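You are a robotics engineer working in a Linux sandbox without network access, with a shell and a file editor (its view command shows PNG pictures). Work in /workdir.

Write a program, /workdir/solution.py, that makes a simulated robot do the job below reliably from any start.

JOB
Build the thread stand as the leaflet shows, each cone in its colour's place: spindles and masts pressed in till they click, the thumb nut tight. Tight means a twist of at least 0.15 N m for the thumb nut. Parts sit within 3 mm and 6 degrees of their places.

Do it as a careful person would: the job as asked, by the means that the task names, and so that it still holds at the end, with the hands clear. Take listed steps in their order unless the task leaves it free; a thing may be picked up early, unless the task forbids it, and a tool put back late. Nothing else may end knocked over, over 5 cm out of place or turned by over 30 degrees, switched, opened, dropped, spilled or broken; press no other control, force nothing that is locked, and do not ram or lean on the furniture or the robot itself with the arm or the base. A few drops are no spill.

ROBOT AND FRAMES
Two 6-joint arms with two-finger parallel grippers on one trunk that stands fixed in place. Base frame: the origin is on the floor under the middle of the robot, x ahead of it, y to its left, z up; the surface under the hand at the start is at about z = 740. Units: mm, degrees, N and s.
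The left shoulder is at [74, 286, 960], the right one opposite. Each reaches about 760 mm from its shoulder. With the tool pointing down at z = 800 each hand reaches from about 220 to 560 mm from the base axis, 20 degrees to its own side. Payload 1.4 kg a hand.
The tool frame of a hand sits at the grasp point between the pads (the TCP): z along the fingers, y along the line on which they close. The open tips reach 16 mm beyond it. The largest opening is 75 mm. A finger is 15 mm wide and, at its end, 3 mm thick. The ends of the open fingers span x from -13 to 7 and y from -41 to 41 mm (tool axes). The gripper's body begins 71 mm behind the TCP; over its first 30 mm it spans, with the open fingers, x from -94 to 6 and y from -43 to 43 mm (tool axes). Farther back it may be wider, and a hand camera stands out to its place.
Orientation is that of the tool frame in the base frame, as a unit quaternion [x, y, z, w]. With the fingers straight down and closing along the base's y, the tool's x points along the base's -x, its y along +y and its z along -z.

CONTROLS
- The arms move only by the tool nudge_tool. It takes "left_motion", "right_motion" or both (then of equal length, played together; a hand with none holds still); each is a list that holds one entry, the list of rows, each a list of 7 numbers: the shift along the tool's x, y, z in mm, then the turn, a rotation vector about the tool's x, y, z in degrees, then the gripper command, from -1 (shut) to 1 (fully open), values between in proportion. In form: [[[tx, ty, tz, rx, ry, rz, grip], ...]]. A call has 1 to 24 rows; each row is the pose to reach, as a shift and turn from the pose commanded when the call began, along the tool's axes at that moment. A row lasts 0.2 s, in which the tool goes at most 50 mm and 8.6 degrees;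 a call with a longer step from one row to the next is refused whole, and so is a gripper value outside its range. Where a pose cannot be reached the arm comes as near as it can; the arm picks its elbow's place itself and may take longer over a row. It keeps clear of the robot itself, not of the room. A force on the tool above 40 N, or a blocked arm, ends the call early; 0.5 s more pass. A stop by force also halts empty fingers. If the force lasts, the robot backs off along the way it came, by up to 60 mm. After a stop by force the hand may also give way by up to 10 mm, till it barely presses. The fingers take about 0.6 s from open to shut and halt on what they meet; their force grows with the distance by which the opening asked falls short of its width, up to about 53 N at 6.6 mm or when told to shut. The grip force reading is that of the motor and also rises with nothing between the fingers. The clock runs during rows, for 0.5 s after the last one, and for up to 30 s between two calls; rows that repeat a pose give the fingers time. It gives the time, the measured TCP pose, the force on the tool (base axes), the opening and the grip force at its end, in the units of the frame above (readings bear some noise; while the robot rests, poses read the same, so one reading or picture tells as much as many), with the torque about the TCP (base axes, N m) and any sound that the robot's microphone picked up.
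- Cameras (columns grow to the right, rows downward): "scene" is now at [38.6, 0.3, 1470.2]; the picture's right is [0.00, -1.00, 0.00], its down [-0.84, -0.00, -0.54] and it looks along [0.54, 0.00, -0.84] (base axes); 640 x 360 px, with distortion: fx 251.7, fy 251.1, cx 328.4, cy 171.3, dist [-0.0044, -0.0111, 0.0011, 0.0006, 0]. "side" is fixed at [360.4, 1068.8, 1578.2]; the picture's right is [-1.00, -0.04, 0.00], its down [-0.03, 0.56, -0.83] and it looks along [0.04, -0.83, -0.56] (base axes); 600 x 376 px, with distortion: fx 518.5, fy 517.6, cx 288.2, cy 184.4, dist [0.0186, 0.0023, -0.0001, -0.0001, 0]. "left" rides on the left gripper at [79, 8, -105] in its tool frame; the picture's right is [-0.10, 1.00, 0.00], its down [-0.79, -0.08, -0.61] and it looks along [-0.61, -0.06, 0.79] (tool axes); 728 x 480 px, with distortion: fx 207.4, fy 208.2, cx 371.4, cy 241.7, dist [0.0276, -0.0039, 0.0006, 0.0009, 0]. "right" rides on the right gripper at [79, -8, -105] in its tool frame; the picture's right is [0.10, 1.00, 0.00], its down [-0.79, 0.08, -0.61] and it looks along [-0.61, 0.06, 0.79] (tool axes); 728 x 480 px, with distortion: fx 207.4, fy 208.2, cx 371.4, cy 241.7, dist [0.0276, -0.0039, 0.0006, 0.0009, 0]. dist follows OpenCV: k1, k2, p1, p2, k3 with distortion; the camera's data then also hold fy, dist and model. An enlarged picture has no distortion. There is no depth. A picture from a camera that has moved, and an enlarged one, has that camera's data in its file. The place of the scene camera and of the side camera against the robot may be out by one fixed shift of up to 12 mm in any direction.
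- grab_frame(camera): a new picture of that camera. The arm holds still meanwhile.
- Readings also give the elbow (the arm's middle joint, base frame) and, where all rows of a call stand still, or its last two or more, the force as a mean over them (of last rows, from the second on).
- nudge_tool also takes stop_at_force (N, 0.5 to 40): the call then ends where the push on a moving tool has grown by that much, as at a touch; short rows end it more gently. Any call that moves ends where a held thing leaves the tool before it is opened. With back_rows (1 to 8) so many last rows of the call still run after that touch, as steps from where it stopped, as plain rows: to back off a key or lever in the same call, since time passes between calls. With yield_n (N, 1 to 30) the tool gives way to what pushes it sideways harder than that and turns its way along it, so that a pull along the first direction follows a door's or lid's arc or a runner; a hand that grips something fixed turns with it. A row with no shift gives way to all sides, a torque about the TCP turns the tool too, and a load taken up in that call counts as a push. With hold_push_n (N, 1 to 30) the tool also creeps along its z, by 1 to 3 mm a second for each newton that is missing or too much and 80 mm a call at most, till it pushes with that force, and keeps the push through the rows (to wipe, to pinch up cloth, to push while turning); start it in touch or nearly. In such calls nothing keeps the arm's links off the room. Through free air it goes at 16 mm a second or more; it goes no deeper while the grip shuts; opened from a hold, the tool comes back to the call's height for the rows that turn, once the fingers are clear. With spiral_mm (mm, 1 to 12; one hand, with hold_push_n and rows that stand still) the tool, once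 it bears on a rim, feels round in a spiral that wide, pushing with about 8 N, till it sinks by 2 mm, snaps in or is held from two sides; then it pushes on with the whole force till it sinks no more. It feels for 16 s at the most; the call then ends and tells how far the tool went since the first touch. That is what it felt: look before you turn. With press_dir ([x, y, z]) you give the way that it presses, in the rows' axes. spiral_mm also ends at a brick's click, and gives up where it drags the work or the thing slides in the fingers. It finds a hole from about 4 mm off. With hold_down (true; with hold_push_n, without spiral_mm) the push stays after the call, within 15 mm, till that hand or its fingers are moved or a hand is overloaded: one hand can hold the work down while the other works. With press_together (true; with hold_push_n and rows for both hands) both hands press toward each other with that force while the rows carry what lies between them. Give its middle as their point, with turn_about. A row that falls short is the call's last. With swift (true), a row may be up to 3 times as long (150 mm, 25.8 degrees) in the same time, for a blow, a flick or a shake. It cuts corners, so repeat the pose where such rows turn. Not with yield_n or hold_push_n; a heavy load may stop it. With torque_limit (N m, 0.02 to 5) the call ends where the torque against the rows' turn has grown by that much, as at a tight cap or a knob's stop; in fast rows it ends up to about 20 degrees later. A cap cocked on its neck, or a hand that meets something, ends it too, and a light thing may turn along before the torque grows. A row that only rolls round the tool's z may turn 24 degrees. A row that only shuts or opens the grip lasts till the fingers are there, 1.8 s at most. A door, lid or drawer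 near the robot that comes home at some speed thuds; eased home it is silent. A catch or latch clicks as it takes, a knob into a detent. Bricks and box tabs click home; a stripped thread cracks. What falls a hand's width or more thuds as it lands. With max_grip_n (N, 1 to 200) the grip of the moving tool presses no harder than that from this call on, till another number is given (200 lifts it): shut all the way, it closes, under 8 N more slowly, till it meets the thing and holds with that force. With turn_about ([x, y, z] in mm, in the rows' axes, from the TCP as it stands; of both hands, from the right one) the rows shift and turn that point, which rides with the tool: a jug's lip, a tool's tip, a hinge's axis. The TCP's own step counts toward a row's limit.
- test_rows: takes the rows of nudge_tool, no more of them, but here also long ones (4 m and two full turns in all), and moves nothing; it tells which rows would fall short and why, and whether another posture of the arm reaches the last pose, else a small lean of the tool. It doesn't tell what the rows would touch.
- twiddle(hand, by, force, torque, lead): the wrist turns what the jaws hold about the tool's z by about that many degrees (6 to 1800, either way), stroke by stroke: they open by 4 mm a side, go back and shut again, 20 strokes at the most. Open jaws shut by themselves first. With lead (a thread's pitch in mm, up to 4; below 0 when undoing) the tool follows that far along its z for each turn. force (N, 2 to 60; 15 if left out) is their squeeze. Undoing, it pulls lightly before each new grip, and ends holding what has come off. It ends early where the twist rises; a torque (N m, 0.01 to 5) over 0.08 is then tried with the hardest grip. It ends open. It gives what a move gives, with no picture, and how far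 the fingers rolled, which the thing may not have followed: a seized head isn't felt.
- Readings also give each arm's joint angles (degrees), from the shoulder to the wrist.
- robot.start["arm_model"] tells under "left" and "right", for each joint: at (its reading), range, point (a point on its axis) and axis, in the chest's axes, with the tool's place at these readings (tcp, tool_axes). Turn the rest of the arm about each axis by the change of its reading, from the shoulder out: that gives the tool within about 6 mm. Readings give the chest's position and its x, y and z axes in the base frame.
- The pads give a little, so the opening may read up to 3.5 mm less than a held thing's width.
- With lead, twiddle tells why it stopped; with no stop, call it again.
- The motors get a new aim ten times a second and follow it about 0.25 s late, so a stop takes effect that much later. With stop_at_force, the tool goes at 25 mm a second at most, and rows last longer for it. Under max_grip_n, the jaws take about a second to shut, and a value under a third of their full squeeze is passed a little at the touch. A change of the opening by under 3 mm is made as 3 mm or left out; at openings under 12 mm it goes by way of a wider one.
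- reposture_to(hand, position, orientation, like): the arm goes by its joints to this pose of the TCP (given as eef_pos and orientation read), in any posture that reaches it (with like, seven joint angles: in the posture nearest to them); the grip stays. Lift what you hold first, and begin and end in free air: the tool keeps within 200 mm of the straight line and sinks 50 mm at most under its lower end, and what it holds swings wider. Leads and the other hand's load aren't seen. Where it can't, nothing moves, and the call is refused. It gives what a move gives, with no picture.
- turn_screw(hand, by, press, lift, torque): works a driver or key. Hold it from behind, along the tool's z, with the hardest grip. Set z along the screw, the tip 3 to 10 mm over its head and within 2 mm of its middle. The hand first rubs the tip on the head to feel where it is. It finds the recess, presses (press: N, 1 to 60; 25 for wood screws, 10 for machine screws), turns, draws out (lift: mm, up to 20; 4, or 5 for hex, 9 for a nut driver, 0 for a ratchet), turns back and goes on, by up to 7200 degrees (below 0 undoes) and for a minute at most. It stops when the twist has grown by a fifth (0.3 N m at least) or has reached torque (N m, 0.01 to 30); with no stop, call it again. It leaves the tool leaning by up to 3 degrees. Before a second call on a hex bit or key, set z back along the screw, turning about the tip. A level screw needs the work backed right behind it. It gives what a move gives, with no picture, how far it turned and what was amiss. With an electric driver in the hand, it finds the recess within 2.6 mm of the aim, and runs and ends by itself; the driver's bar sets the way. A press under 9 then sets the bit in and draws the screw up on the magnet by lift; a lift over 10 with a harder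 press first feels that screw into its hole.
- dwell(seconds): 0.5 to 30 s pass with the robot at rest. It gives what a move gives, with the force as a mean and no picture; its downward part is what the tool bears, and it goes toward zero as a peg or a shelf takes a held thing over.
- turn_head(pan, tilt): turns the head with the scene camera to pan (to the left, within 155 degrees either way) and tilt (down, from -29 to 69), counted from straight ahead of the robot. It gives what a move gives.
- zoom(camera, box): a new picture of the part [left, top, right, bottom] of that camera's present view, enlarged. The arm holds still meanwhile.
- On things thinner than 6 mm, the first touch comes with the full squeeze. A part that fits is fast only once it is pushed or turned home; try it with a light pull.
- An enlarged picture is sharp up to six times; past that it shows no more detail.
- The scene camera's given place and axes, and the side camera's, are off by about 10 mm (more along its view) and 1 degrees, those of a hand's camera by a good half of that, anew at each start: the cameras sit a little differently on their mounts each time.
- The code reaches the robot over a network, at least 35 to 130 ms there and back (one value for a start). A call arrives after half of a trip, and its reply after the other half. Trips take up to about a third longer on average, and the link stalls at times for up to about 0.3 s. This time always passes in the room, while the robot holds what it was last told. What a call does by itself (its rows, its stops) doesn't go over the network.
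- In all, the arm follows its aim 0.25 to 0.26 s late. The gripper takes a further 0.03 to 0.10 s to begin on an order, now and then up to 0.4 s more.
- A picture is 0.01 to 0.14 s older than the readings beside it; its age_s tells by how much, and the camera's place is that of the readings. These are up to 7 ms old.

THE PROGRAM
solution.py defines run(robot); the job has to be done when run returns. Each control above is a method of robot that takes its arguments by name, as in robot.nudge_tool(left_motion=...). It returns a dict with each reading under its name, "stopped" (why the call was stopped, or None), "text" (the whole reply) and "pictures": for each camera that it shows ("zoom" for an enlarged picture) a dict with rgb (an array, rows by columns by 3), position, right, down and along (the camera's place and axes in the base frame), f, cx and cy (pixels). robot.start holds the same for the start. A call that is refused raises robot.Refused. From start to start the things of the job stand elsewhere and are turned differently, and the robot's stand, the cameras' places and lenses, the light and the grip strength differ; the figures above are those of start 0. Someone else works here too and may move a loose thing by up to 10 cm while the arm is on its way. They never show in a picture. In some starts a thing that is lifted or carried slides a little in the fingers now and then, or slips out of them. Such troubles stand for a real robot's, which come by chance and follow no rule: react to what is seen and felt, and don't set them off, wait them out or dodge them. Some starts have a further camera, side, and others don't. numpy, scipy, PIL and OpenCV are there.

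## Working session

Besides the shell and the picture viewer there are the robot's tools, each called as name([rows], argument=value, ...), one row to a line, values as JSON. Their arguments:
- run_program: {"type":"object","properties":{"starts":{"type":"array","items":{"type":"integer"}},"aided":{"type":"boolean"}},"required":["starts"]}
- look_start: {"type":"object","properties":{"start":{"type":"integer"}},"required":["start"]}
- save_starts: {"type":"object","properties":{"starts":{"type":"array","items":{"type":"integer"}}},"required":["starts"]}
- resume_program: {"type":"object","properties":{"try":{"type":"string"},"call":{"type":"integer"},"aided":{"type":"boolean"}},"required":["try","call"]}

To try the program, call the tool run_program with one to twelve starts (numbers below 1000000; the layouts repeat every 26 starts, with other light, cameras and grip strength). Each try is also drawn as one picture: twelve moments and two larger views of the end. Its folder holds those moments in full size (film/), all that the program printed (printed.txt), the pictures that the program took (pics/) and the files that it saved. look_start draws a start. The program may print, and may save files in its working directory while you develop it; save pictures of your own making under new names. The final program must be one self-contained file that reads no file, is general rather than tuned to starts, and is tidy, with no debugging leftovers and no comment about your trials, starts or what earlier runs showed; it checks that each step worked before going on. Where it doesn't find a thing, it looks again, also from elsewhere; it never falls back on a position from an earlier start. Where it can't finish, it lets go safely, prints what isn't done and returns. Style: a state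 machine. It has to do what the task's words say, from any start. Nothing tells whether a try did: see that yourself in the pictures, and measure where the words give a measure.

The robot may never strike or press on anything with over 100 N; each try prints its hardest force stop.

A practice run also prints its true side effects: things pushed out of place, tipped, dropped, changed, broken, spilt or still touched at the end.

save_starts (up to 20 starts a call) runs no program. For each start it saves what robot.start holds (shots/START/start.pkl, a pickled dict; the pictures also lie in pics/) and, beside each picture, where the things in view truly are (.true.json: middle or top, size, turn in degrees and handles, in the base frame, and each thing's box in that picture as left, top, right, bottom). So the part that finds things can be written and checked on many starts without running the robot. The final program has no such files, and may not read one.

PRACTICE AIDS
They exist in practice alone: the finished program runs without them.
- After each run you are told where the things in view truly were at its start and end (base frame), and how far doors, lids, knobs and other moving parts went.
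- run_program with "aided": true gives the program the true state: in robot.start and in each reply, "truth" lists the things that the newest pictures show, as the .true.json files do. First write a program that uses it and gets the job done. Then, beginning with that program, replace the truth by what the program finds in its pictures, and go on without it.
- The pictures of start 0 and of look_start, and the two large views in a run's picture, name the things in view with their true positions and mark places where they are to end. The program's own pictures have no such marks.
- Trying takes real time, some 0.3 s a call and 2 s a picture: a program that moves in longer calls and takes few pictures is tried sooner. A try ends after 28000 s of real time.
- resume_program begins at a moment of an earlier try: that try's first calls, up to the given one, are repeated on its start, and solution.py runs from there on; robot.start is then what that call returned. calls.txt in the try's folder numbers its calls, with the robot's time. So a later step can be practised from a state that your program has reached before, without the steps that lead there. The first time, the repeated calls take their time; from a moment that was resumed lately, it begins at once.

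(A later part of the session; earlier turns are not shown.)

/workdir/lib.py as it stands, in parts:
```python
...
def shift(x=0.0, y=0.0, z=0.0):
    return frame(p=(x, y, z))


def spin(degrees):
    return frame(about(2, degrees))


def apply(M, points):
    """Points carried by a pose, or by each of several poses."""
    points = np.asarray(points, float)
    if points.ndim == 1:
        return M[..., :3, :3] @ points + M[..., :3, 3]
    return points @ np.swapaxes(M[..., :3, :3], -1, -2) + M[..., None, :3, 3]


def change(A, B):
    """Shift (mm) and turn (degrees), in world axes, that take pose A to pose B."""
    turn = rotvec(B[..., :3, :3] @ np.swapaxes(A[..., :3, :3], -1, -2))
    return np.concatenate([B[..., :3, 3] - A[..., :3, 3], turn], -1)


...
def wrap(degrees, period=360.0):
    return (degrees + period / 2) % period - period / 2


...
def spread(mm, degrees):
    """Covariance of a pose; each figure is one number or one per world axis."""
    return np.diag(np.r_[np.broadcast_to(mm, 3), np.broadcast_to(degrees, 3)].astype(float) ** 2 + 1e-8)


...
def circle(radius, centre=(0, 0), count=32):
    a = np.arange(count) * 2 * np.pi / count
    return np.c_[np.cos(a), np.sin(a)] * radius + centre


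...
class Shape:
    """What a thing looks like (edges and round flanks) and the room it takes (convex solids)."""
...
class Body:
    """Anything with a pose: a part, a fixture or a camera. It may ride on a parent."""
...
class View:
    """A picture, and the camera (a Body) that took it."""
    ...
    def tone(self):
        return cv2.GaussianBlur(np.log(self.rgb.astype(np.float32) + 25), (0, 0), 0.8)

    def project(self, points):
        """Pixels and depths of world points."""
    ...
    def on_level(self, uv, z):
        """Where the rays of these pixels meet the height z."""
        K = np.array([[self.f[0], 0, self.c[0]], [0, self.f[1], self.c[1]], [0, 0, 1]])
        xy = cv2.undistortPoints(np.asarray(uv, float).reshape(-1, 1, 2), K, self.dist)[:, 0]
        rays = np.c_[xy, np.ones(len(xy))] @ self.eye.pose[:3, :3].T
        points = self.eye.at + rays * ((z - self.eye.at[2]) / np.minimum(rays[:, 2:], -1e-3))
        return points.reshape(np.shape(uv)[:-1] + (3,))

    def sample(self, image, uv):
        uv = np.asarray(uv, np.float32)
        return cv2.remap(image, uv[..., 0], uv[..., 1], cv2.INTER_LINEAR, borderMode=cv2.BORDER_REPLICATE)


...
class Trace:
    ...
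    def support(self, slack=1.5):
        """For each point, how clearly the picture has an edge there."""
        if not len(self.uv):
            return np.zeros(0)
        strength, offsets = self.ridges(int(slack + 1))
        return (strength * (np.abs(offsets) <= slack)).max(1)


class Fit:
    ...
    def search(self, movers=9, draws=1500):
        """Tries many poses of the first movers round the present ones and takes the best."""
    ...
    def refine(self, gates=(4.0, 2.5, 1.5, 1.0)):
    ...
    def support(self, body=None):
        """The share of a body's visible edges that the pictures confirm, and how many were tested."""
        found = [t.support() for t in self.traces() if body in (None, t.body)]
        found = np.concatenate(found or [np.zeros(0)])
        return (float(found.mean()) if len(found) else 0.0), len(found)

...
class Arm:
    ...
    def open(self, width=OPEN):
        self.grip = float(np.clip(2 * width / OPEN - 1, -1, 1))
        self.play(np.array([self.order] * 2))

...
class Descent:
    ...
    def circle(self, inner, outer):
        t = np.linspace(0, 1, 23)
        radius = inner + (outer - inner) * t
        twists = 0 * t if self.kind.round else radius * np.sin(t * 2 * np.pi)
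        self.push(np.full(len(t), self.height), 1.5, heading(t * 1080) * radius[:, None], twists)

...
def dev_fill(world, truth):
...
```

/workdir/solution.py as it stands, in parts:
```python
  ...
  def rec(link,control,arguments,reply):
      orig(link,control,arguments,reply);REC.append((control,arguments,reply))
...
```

View /workdir/tmp/m.png

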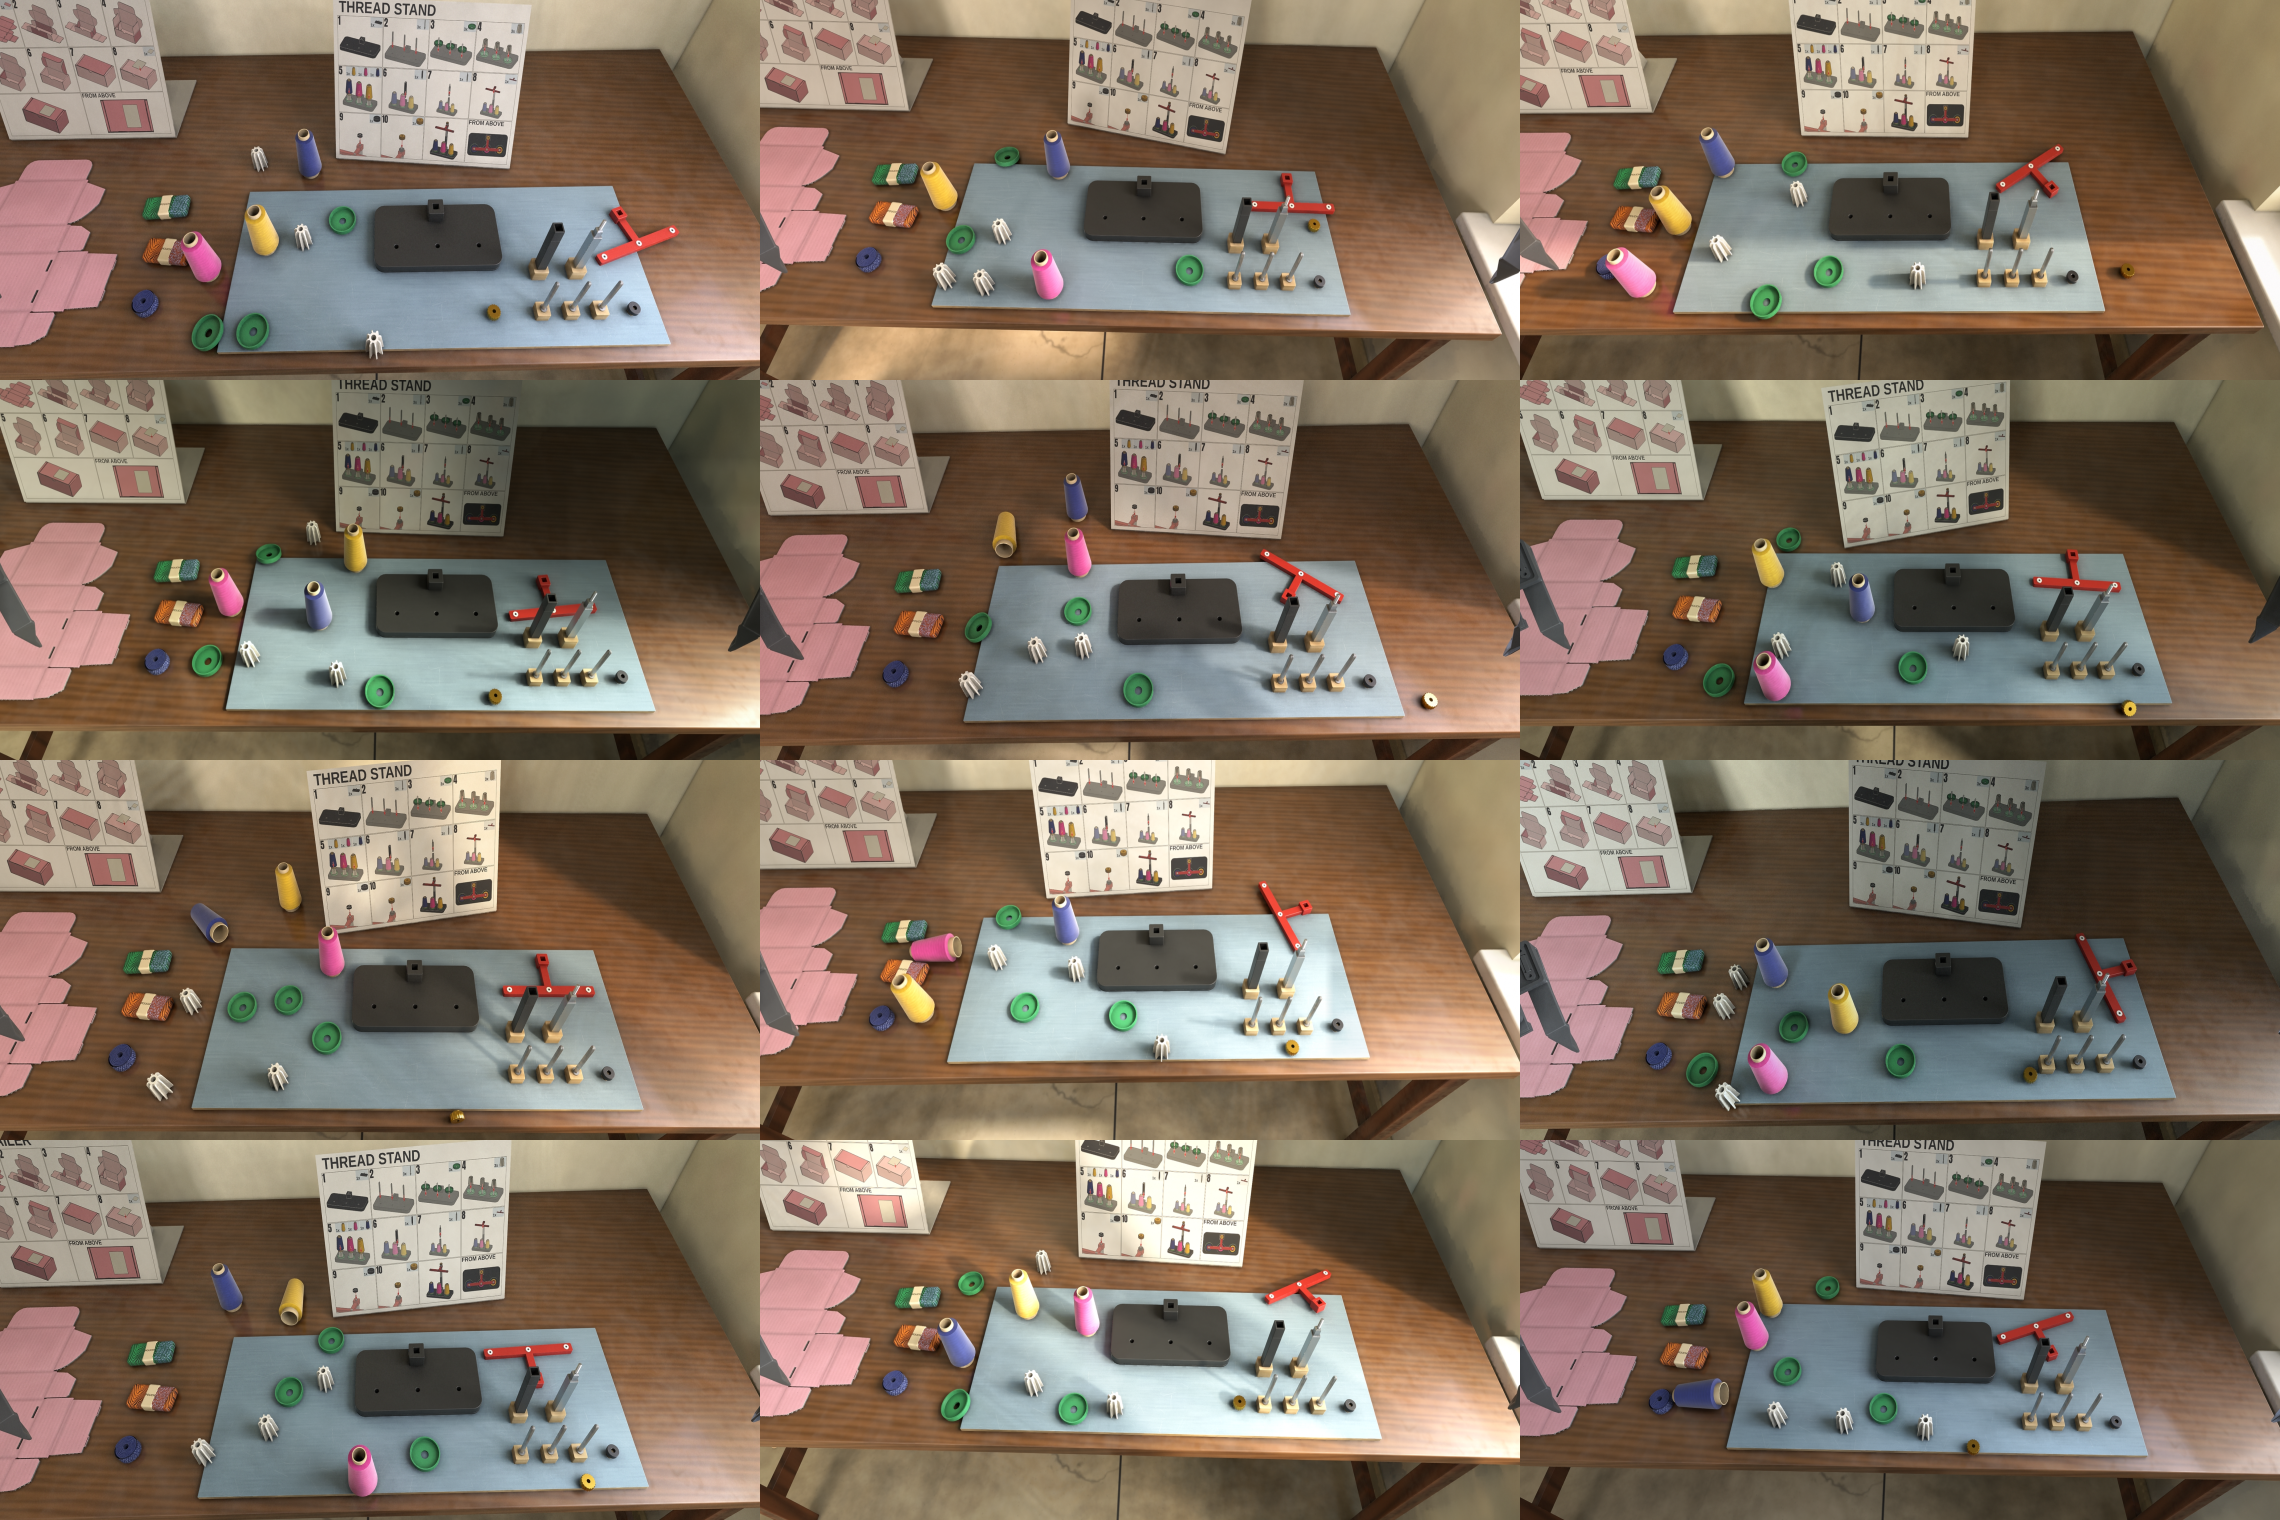

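```bash
cd /workdir && cat > data.py <<'E'
import pickle,glob,numpy as np,cv2
from lib import *
def load(k):
    f=sorted(glob.glob(f'/workdir/runs/0[2-9]*_start{k}/survey.pkl'))[-1]
    d=pickle.load(open(f,'rb'))
    if 'all' not in d:
        st,R=pickle.load(open(f.replace('survey','rec'),'rb'));T={}
        for c,a,r in R:
            for t in r.get('truth') or []: T[(t['name'],tuple(t.get('centre',t.get('top'))))]=t
        d['all']=list(T.values());pickle.dump(d,open(f,'wb'))
    v=View(dict(rgb=d['rgb'],f=d['f'][0],cx=d['c'][0]+.5,cy=d['c'][1]+.5),Body('lens',d['pose']))
    return v,d['all']
E
python3 - <<'E'
from data import *
ims=[]
for k in range(26,38):
    v,T=load(k)
    if k==26:
        for t in T:
            if not any(w in t['name'] for w in('cone ','spindle',' cone','mast','collar','guide')) or 'base' in t['name']: print({a:b for a,b in t.items() if a!='box'})
    print(k,[(t['name'][:12],t['centre'],t['yaw'],t['tilt']) for t in T if t['name'] in('thumb nut','thread stand leaflet')])
    t=[t for t in T if t['name']=='thumb nut']
    if not t: ims.append(np.zeros((200,200,3),np.uint8));continue
    u=v.project(np.array(t[0]['centre']))[0].astype(int)
    ims.append(cv2.copyMakeBorder(v.rgb,100,100,100,100,0)[u[1]:u[1]+200,u[0]:u[0]+200,::-1])
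cv2.imwrite('tmp/m.png',np.vstack([np.hstack(ims[:6]),np.hstack(ims[6:])]))
E
```

```text
26 []
27 []
28 []
29 []
30 []
31 []
32 []
33 []
34 []
35 []
36 []
37 []
```

```bash
cd /workdir && python3 - <<'E'
import pickle
st,R=pickle.load(open('runs/025_start26/rec.pkl','rb'))
for c,a,r in R[:40:3]: print(c,a.get('camera'),[t['name'][:10] for t in r.get('truth') or []])
E
grep -c "thumb nut" runs/0*_start0/printed.txt; grep -h -m2 "thumb nut\|leaflet" runs/0*_start0/printed.txt | cut -c1-300 | head -5
```

```text
turn_head None ['cone dish', 'cone holde', 'navy threa', 'cone dish', 'cone holde', 'pink threa', 'cone dish', 'cone holde', 'yellow thr', 'thread gui', 'spacer col', 'spindle', 'spindle', 'spindle', 'black mast', 'silver mas']
nudge_tool None ['cone dish', 'cone holde', 'navy threa', 'cone dish', 'cone holde', 'pink threa', 'cone dish', 'cone holde', 'yellow thr', 'thread gui', 'spacer col', 'spindle', 'spindle', 'spindle', 'black mast', 'silver mas']
nudge_tool None ['cone dish', 'cone holde', 'navy threa', 'cone dish', 'cone holde', 'pink threa', 'cone dish', 'cone holde', 'yellow thr', 'thread gui', 'spacer col', 'spindle', 'spindle', 'spindle', 'black mast', 'silver mas']
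zoom scene ['cone dish', 'cone holde', 'navy threa', 'cone dish', 'cone holde', 'pink threa', 'cone dish', 'cone holde', 'yellow thr', 'thread gui', 'spacer col', 'spindle', 'spindle', 'spindle', 'black mast', 'silver mas']
zoom scene ['cone dish', 'cone holde', 'navy threa', 'cone dish', 'cone holde', 'pink threa', 'cone dish', 'cone holde', 'yellow thr', 'thread gui', 'spacer col', 'spindle', 'spindle', 'spindle', 'black mast', 'silver mas']
zoom scene ['cone dish', 'cone holde', 'navy threa', 'cone dish', 'cone holde', 'pink threa', 'cone dish', 'cone holde', 'yellow thr', 'thread gui', 'spacer col', 'spindle', 'spindle', 'spindle', 'black mast', 'silver mas']
zoom scene ['cone dish', 'cone holde', 'navy threa', 'cone dish', 'cone holde', 'pink threa', 'cone dish', 'cone holde', 'yellow thr', 'thread gui', 'spacer col', 'spindle', 'spindle', 'spindle', 'black mast', 'silver mas']
zoom scene ['cone dish', 'cone holde', 'navy threa', 'cone dish', 'cone holde', 'pink threa', 'cone dish', 'cone holde', 'yellow thr', 'thread gui', 'spacer col', 'spindle', 'spindle', 'spindle', 'black mast', 'silver mas']
zoom left ['cone dish', 'cone holde', 'navy threa', 'cone dish', 'cone holde', 'pink threa', 'cone dish', 'cone holde', 'yellow thr', 'thread gui', 'spacer col', 'spindle', 'spindle', 'spindle', 'black mast', 'silver mas']
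nudge_tool None ['cone dish', 'cone holde', 'navy threa', 'cone dish', 'cone holde', 'pink threa', 'cone dish', 'cone holde', 'yellow thr', 'thread gui', 'spacer col', 'spindle', 'spindle', 'spindle', 'black mast', 'silver mas']
grab_frame left ['cone dish', 'cone holde', 'navy threa', 'cone dish', 'cone holde', 'pink threa', 'cone dish', 'cone holde', 'yellow thr', 'thread gui', 'spacer col', 'spindle', 'spindle', 'spindle', 'black mast', 'silver mas']
nudge_tool None ['cone dish', 'cone holde', 'navy threa', 'cone dish', 'cone holde', 'pink threa', 'cone dish', 'cone holde', 'yellow thr', 'thread gui', 'spacer col', 'spindle', 'spindle', 'spindle', 'black mast', 'silver mas']
grab_frame right ['cone dish', 'cone holde', 'navy threa', 'cone dish', 'cone holde', 'pink threa', 'cone dish', 'cone holde', 'yellow thr', 'thread gui', 'spacer col', 'spindle', 'spindle', 'spindle', 'black mast', 'silver mas']
nudge_tool None ['cone dish', 'cone holde', 'navy threa', 'cone dish', 'cone holde', 'pink threa', 'cone dish', 'cone holde', 'yellow thr', 'thread gui', 'spacer col', 'spindle', 'spindle', 'spindle', 'black mast', 'silver mas']
runs/013_start0/printed.txt:0
runs/014_start0/printed.txt:0
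runs/015_start0/printed.txt:0
runs/016_start0/printed.txt:0
runs/017_start0/printed.txt:0
runs/018_start0/printed.txt:0
runs/019_start0/printed.txt:0
runs/020_start0/printed.txt:11
runs/021_start0/printed.txt:0
runs/022_start0/printed.txt:0
[427] TRUTH [('thread guide', [535.0, -100.0, 1000.0], -91.0, 4, [989.0, 1012.0]), ('thumb nut', [567.0, -100.0, 1031.0], -123.0, 0, [1024.0, 1038.0]), ('cone stand base', [525.0, -100.0, 771.0], -90.0, 0, [749.0, 794.0])]
[432] TRUTH [('thread guide', [535.0, -100.0, 1000.0], -91.0, 4, [989.0, 1012.0]), ('thumb nut', [567.0, -100.0, 1031.0], -168.0, 0, [1024.0, 1038.0]), ('cone stand base', [525.0, -100.0, 771.0], -90.0, 0, [749.0, 794.0])]
```

```bash
cd /workdir && python3 - <<'E'
from data import *
P=[(493,312),(1314,226),(2127,271),(495,696),(1431,700),(2130,709),(458,1116),(1292,1047),(2030,1074),(588,1482),(1239,1403),(1972,1447)]
ims=[]
for k,p in zip(range(26,38),P):
    v,T=load(k)
    u=(int(p[0]%760*3.243),int(p[1]%380*2.716))
    ims.append(cv2.resize(cv2.copyMakeBorder(v.rgb,55,55,55,55,0)[u[1]:u[1]+110,u[0]:u[0]+110,::-1],None,fx=2,fy=2,interpolation=cv2.INTER_CUBIC))
cv2.imwrite('tmp/m.png',np.vstack([np.hstack(ims[:6]),np.hstack(ims[6:])]))
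E
```

```text
(no output)
```

View /workdir/tmp/m.png

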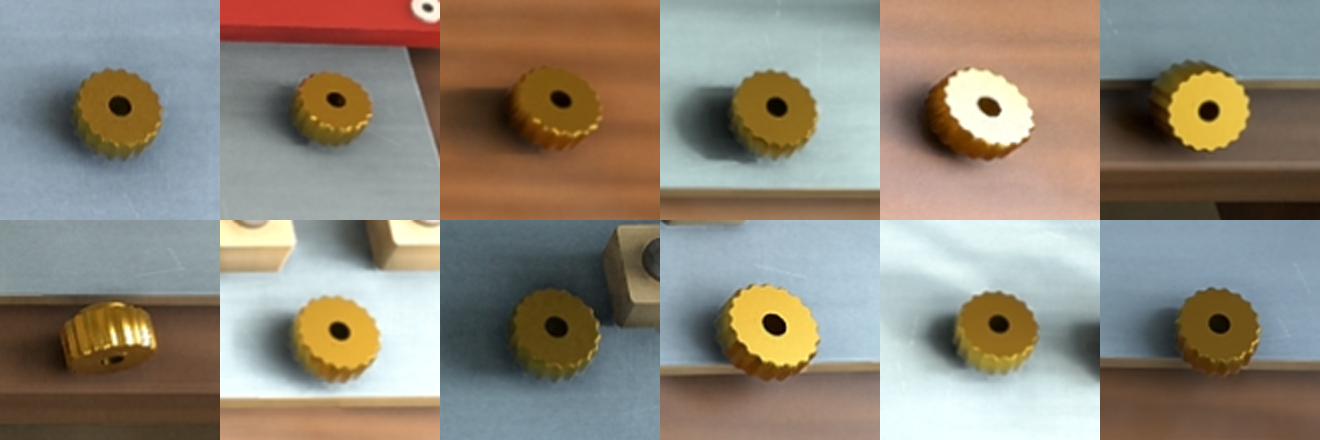

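```bash
cd /workdir
cat > t11.py <<'E'
from data import *
import time
def find_mat(view):
    blue = view.tone[..., 2] - view.tone[..., 0]
    small=cv2.resize(blue,None,fx=.25,fy=.25,interpolation=cv2.INTER_AREA)
    level=np.percentile(small,93)-0.22
    mask=cv2.morphologyEx(np.uint8(blue>level),cv2.MORPH_OPEN,np.ones((9,9)))
    outline=max(cv2.findContours(mask,cv2.RETR_EXTERNAL,cv2.CHAIN_APPROX_SIMPLE)[0],key=cv2.contourArea)
    centre,size,turn=cv2.minAreaRect(np.float32(view.on_level(outline[:,0],MAT_TOP)[:,:2]))
    mat=Body('mat',shift(*centre,MAT_TOP)@spin(wrap(turn+90*(size[0]>size[1]),180)))
    sk=View(dict(rgb=cv2.drawContours(np.zeros_like(view.rgb),[outline],0,(200,)*3,-1),f=view.f[0],cx=view.c[0]+.5,cy=view.c[1]+.5),view.eye)
    free={view.eye:spread(10,1.5),mat:spread((15,15,0),(0,0,1.5))}
    fit=Fit([(sk,mat)],free).search().refine((12,8,5,3,2))
    s0=fit.support()
    fit.pairs=[(view,mat)];fit.refine((2,1.5,1))
    return mat,size,s0,fit.support(),fit.offset,level
out={}
for k in range(26,38):
    v,T=load(k);t=time.time()
    mat,*r=find_mat(v)
    b=next(t['centre'] for t in T if t['name']=='black mast')
    true=shift(b[0]+29.2,b[1]+200.2,749)
    print(k,change(true,mat.pose)[[0,1,5]],np.round(r[0]),np.round(r[1],2),np.round(r[2],2),r[3][:6],round(r[4],2),round(time.time()-t,2))
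    out[k]=true@inv(mat.pose)@v.eye.pose
pickle.dump(out,open('tmp/eyes.pkl','wb'))
E
python3 t11.py
```

```text
26 [-13.07  13.63   1.22] [318. 899.] [  0.91 714.  ] [  0.93 714.  ] [-3.72  5.71 -7.24  0.26 -0.88  0.48] -0.05 0.18
27 [16.99  9.86 -0.55] [829. 395.] [  0.87 657.  ] [  0.91 657.  ] [ 6.55  4.58 16.76 -0.84 -0.59  0.24] -0.14 0.1
28 [-3.46  1.06 -1.18] [934. 411.] [  0.9 678. ] [  0.9 678. ] [ 6.66 10.68 -1.55  0.58  0.18 -1.  ] -0.18 0.1
29 [17.23 -1.59  0.19] [823. 348.] [  0.95 679.  ] [  0.95 679.  ] [ 2.75  3.06 20.32 -0.39  0.25  0.21] -0.13 0.1
30 [-0.24  1.96  0.4 ] [317. 871.] [  0.92 696.  ] [  0.91 696.  ] [-2.19  1.24  8.57  0.87 -0.17  0.27] -0.12 0.09
31 [21.45  3.48  0.25] [314. 822.] [  0.87 675.  ] [  0.94 675.  ] [-1.2   1.78 18.75 -0.25  0.43  0.08] -0.07 0.09
32 [-16.38  -5.21  -0.09] [841. 318.] [  0.97 713.  ] [  0.97 713.  ] [-2.37  1.32 -3.39 -0.29 -0.56  0.03] -0.14 0.1
33 [ 15.   -13.14   0.31] [376. 840.] [  0.91 664.  ] [  0.92 664.  ] [11.14 -2.21  8.01  0.45  0.73 -0.07] -0.13 0.1
34 [-8.78 -9.58 -0.31] [329. 862.] [  0.88 709.  ] [  0.93 709.  ] [ 1.67 -5.08  1.25  1.62  0.18 -0.31] -0.03 0.16
35 [-16.35  -2.53   0.61] [330. 836.] [  0.94 711.  ] [  0.93 711.  ] [-1.68 -4.05  2.13  0.95 -0.75 -0.19] -0.06 0.09
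36 [20.06 11.86 -0.15] [891. 347.] [  0.9 662. ] [  0.91 662.  ] [ 7.46  8.89  4.25 -0.67  0.82  0.78] -0.13 0.1
37 [-4.5  -9.57 -0.76] [822. 313.] [  0.92 662.  ] [  0.93 662.  ] [-3.29  2.27 17.16 -0.43  0.05  0.06] -0.02 0.11
```

```bash
cd /workdir && cat > t12.py <<'E'
from data import *
import matplotlib; matplotlib.use('Agg')
E
python3 -c "import matplotlib" 2>&1 | tail -1
cat > t12.py <<'E'
from data import *
E_=pickle.load(open('tmp/eyes.pkl','rb'))
def sil(v,b):
    m=np.zeros(v.rgb.shape[:2],np.uint8)
    for c in b.shape.corners:
        cv2.fillConvexPoly(m,cv2.convexHull(np.int32(v.project(apply(b.pose,c))[0].round())),1)
    return m
P=[(493,312),(1314,226),(2127,271),(495,696),(1431,700),(2130,709),(458,1116),(1292,1047),(2030,1074),(588,1482),(1239,1403),(1972,1447)]
S={}
for k,p in zip(range(26,38),P):
    v,T=load(k);v.eye.pose=E_[k]
    class W:pass
    w=W();w.parts=[];w.fixtures=[];dev_fill(w,[t for t in T if t['tilt']<5])
    ms={}
    for b in [w.base]+w.fixtures+w.parts:
        n=getattr(b,'name',b.kind);n='block' if 'block' in n else n
        ms[n]=ms.get(n,0)|sil(v,b)
    allm=sum(ms.values())
    m=sil(v,w.mat)&(cv2.dilate(allm,np.ones((15,15)))==0)
    ref=np.median(v.tone[m>0],0)
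    ms={n:cv2.erode(np.uint8(x&(allm==1)),np.ones((5,5))) for n,x in ms.items()}
    ms['mat']=cv2.erode(np.uint8(m),np.ones((21,21)))
    tb=Body('x',np.eye(4),shape=Shape().box(330,850,-600,-200+0*w.mat.at[1],739,740))
    ms['table']=sil(v,tb)&(cv2.dilate(allm|sil(v,w.mat),np.ones((31,31)))==0)
    ms['nut']=cv2.circle(np.zeros_like(m,np.uint8),(int(p[0]%760*3.243),int(p[1]%380*2.716)),14,1,-1)
    d=v.tone-ref
    F=np.dstack([d[...,0]-d[...,1],d[...,2]-d[...,1],d.mean(2)])
    for n,x in ms.items():
        if x.sum()>30: S.setdefault(n,[]).append(F[x>0][np.random.randint(int((x>0).sum()),size=500)])
    print(k,np.exp(ref)-25,end=' ')
print()
for n,L in S.items():
    A=np.vstack(L);M=np.array([np.median(x,0) for x in L])
    print(f'{n:12s}',' | '.join(f'{np.percentile(A[:,i],[10,50,90])} med {M[:,i].min():.2f}..{M[:,i].max():.2f}' for i in range(3)))
pickle.dump(S,open('tmp/col.pkl','wb'))
im=np.full((800,1600,3),255,np.uint8)
C={'base':(0,0,0),'block':(100,170,220),'dish':(0,160,0),'holder':(200,200,200),'navy cone':(160,0,0),'pink cone':(200,0,255),'yellow cone':(0,230,230),'guide':(0,0,255),'mat':(255,200,100),'table':(20,60,130),'nut':(0,130,180),'spindle':(120,120,0),'silver mast':(255,255,0),'collar':(80,0,80)}
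for n,c in C.items():
    for a in np.vstack(S[n])[::4]:
        cv2.circle(im,(int(250+a[0]*300),int(450-a[1]*300)),1,c,-1);cv2.circle(im,(int(1250+(a[1]-a[0])*200),int(350-a[2]*250)),1,c,-1)
cv2.imwrite('tmp/m.png',im)
E
python3 t12.py
```

```text
ModuleNotFoundError: No module named 'matplotlib'
26 [136.99 153.5  165.89] 27 [137.6  148.1  149.77] 28 [151.64 158.41 153.75] 29 [158.35 178.92 175.96] 30 [135.68 147.75 153.45] 31 [108.94 127.62 131.82] 32 [130.05 142.65 142.07] 33 [195.15 214.55 216.41] 34 [ 92.14 108.87 114.97] 35 [121.75 139.18 145.1 ] 36 [194.96 210.22 210.13] 37 [113.92 132.01 143.11] 
base         [0.09 0.12 0.13] med 0.09..0.13 | [-0.11 -0.09 -0.06] med -0.10..-0.08 | [-0.93 -0.77 -0.69] med -0.93..-0.70
block        [0.19 0.23 0.26] med 0.19..0.25 | [-0.33 -0.29 -0.25] med -0.32..-0.27 | [-0.69 -0.12  0.2 ] med -0.31..0.03
holder       [0.08 0.12 0.14] med 0.08..0.13 | [-0.13 -0.1  -0.04] med -0.11..-0.07 | [-0.45  0.09  0.42] med -0.07..0.27
navy cone    [0.03 0.06 0.19] med 0.02..0.08 | [-0.21  0.29  0.41] med 0.22..0.36 | [-0.61 -0.35  0.03] med -0.50..-0.11
dish         [-0.55 -0.48 -0.36] med -0.54..-0.40 | [-0.46 -0.42 -0.36] med -0.44..-0.39 | [-0.78 -0.47 -0.29] med -0.57..-0.39
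pink cone    [0.23 0.65 0.87] med 0.43..0.80 | [-0.21  0.29  0.43] med 0.21..0.38 | [-0.3   0.05  0.34] med -0.09..0.33
yellow cone  [0.14 0.26 0.3 ] med 0.07..0.30 | [-0.87 -0.65 -0.26] med -0.78..-0.34 | [-0.38 -0.03  0.21] med -0.35..0.13
guide        [0.75 1.01 1.12] med 0.95..1.12 | [-0.2  -0.15 -0.07] med -0.20..-0.13 | [-0.91 -0.47 -0.23] med -0.69..-0.23
collar       [0.08 0.1  0.11] med 0.08..0.11 | [-0.04 -0.02 -0.01] med -0.04..-0.01 | [-0.71 -0.3  -0.2 ] med -0.72..-0.21
spindle      [0.05 0.09 0.12] med 0.06..0.11 | [-0.09 -0.07 -0.03] med -0.08..-0.05 | [-0.43 -0.29 -0.16] med -0.48..-0.20
black mast   [0.04 0.07 0.1 ] med 0.05..0.09 | [-0.06 -0.04 -0.03] med -0.06..-0.03 | [-1.   -0.73 -0.61] med -0.89..-0.64
silver mast  [-0.01  0.04  0.11] med 0.01..0.08 | [-0.06 -0.02  0.  ] med -0.05..0.00 | [-0.41 -0.21 -0.03] med -0.37..-0.03
mat          [-0.02 -0.    0.02] med -0.01..0.00 | [-0.02  0.    0.02] med -0.01..0.01 | [-0.17  0.02  0.18] med -0.01..0.09
table        [0.23 0.34 0.41] med 0.27..0.40 | [-0.36 -0.28 -0.13] med -0.33..-0.21 | [-0.82 -0.48  0.03] med -1.18..-0.36
nut          [0.24 0.33 0.38] med 0.07..0.37 | [-0.92 -0.83 -0.39] med -0.91..-0.13 | [-1.   -0.55  0.2 ] med -0.79..0.45
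```

View /workdir/tmp/m.png

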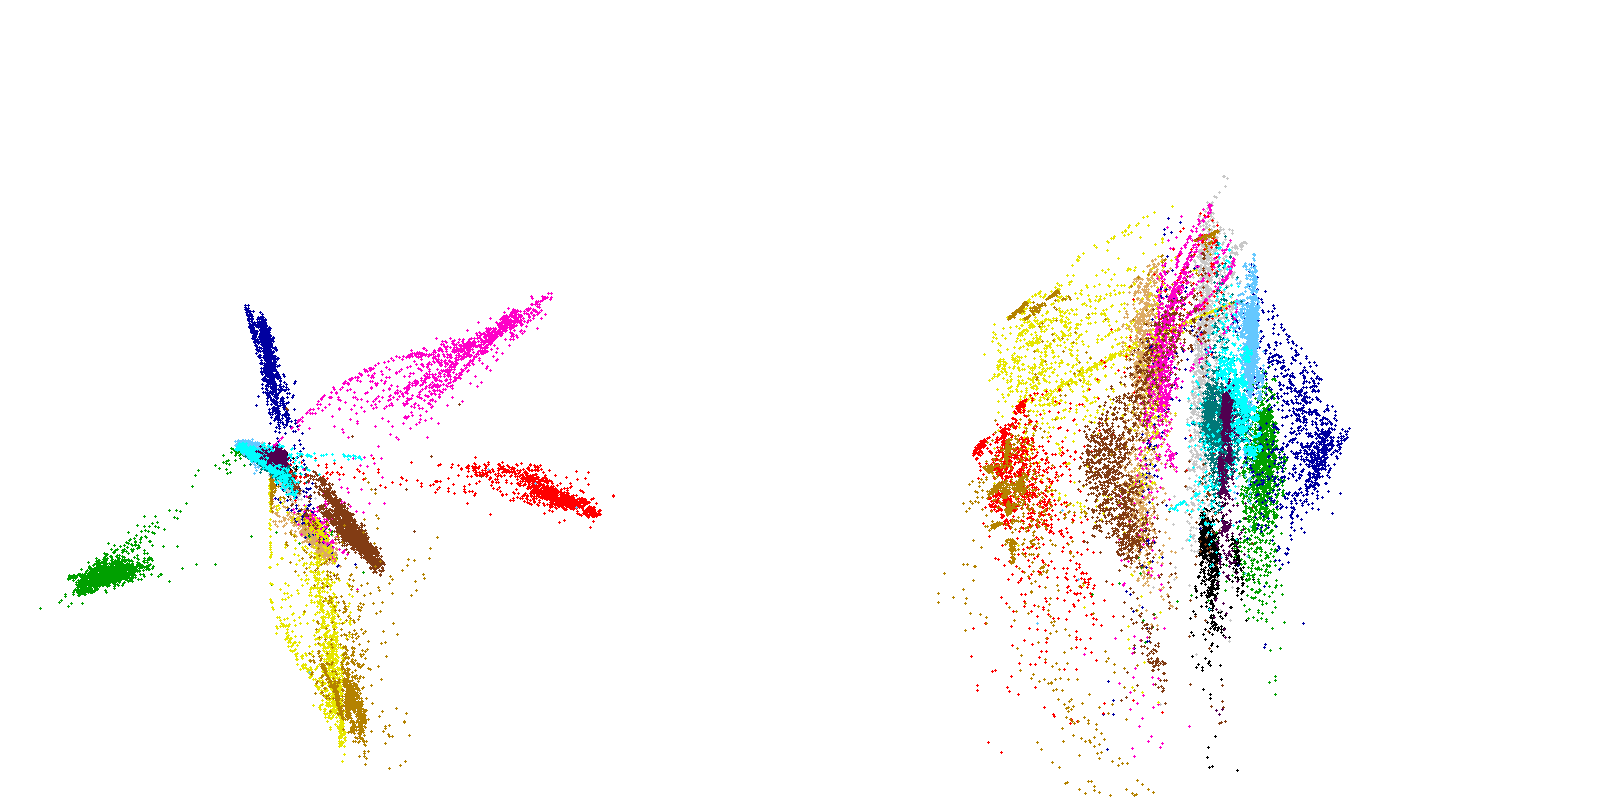

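```bash
cd /workdir && cat > t13.py <<'E'
from data import *
E_=pickle.load(open('tmp/eyes.pkl','rb'))
for k in (26,32,35,30):
    v,T=load(k);v.eye.pose=E_[k]
    b=next(t['centre'] for t in T if t['name']=='black mast');mat=shift(b[0]+29.2,b[1]+200.2,749)
    ref=np.median(v.sample(v.tone,v.project(apply(mat,np.c_[np.full(50,-140),np.linspace(-300,300,50),np.zeros(50)]))[0][None])[0],0)
    d=v.tone-ref;r=d[...,0]-d[...,1];bb=d[...,2]-d[...,1]
    m=np.uint8((abs(r-.13)<.05)&(abs(bb+.12)<.06)&(d.mean(2)>-.6));m[560:]=0
    m=cv2.morphologyEx(m,cv2.MORPH_OPEN,np.ones((5,5)))
    cs=[c for c in cv2.findContours(m,0,2)[0] if c[:,0,0].mean()>900]
    c=cv2.convexHull(max(cs,key=cv2.contourArea));P=cv2.approxPolyDP(c,12,True)[:,0]
    print(k,P.tolist());print(v.on_level(P,741).round())
    if k==32: cv2.imwrite('tmp/m.png',cv2.polylines(v.rgb[:560,:1800,::-1].copy(),[P],True,(0,0,255)))
E
python3 t13.py
```

```text
26 [[1724, 13], [1651, 457], [1090, 428], [1080, 0]]
[[1301. -480.  741.]
 [ 701. -292.  741.]
 [ 738.  128.  741.]
 [1340.  177.  741.]]
32 [[1625, 0], [1607, 408], [1116, 469], [1059, 451], [996, 30], [1341, 0]]
[[1333. -366.  741.]
 [ 757. -260.  741.]
 [ 692.  114.  741.]
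 [ 710.  158.  741.]
 [1272.  273.  741.]
 [1330.  -74.  741.]]
35 [[1658, 0], [1632, 430], [1080, 479], [1023, 40]]
[[1331. -409.  741.]
 [ 734. -275.  741.]
 [ 697.  143.  741.]
 [1284.  241.  741.]]
30 [[1762, 0], [1687, 430], [1139, 402], [1134, 0]]
[[1298. -498.  741.]
 [ 712. -310.  741.]
 [ 749.  109.  741.]
 [1317.  144.  741.]]
```

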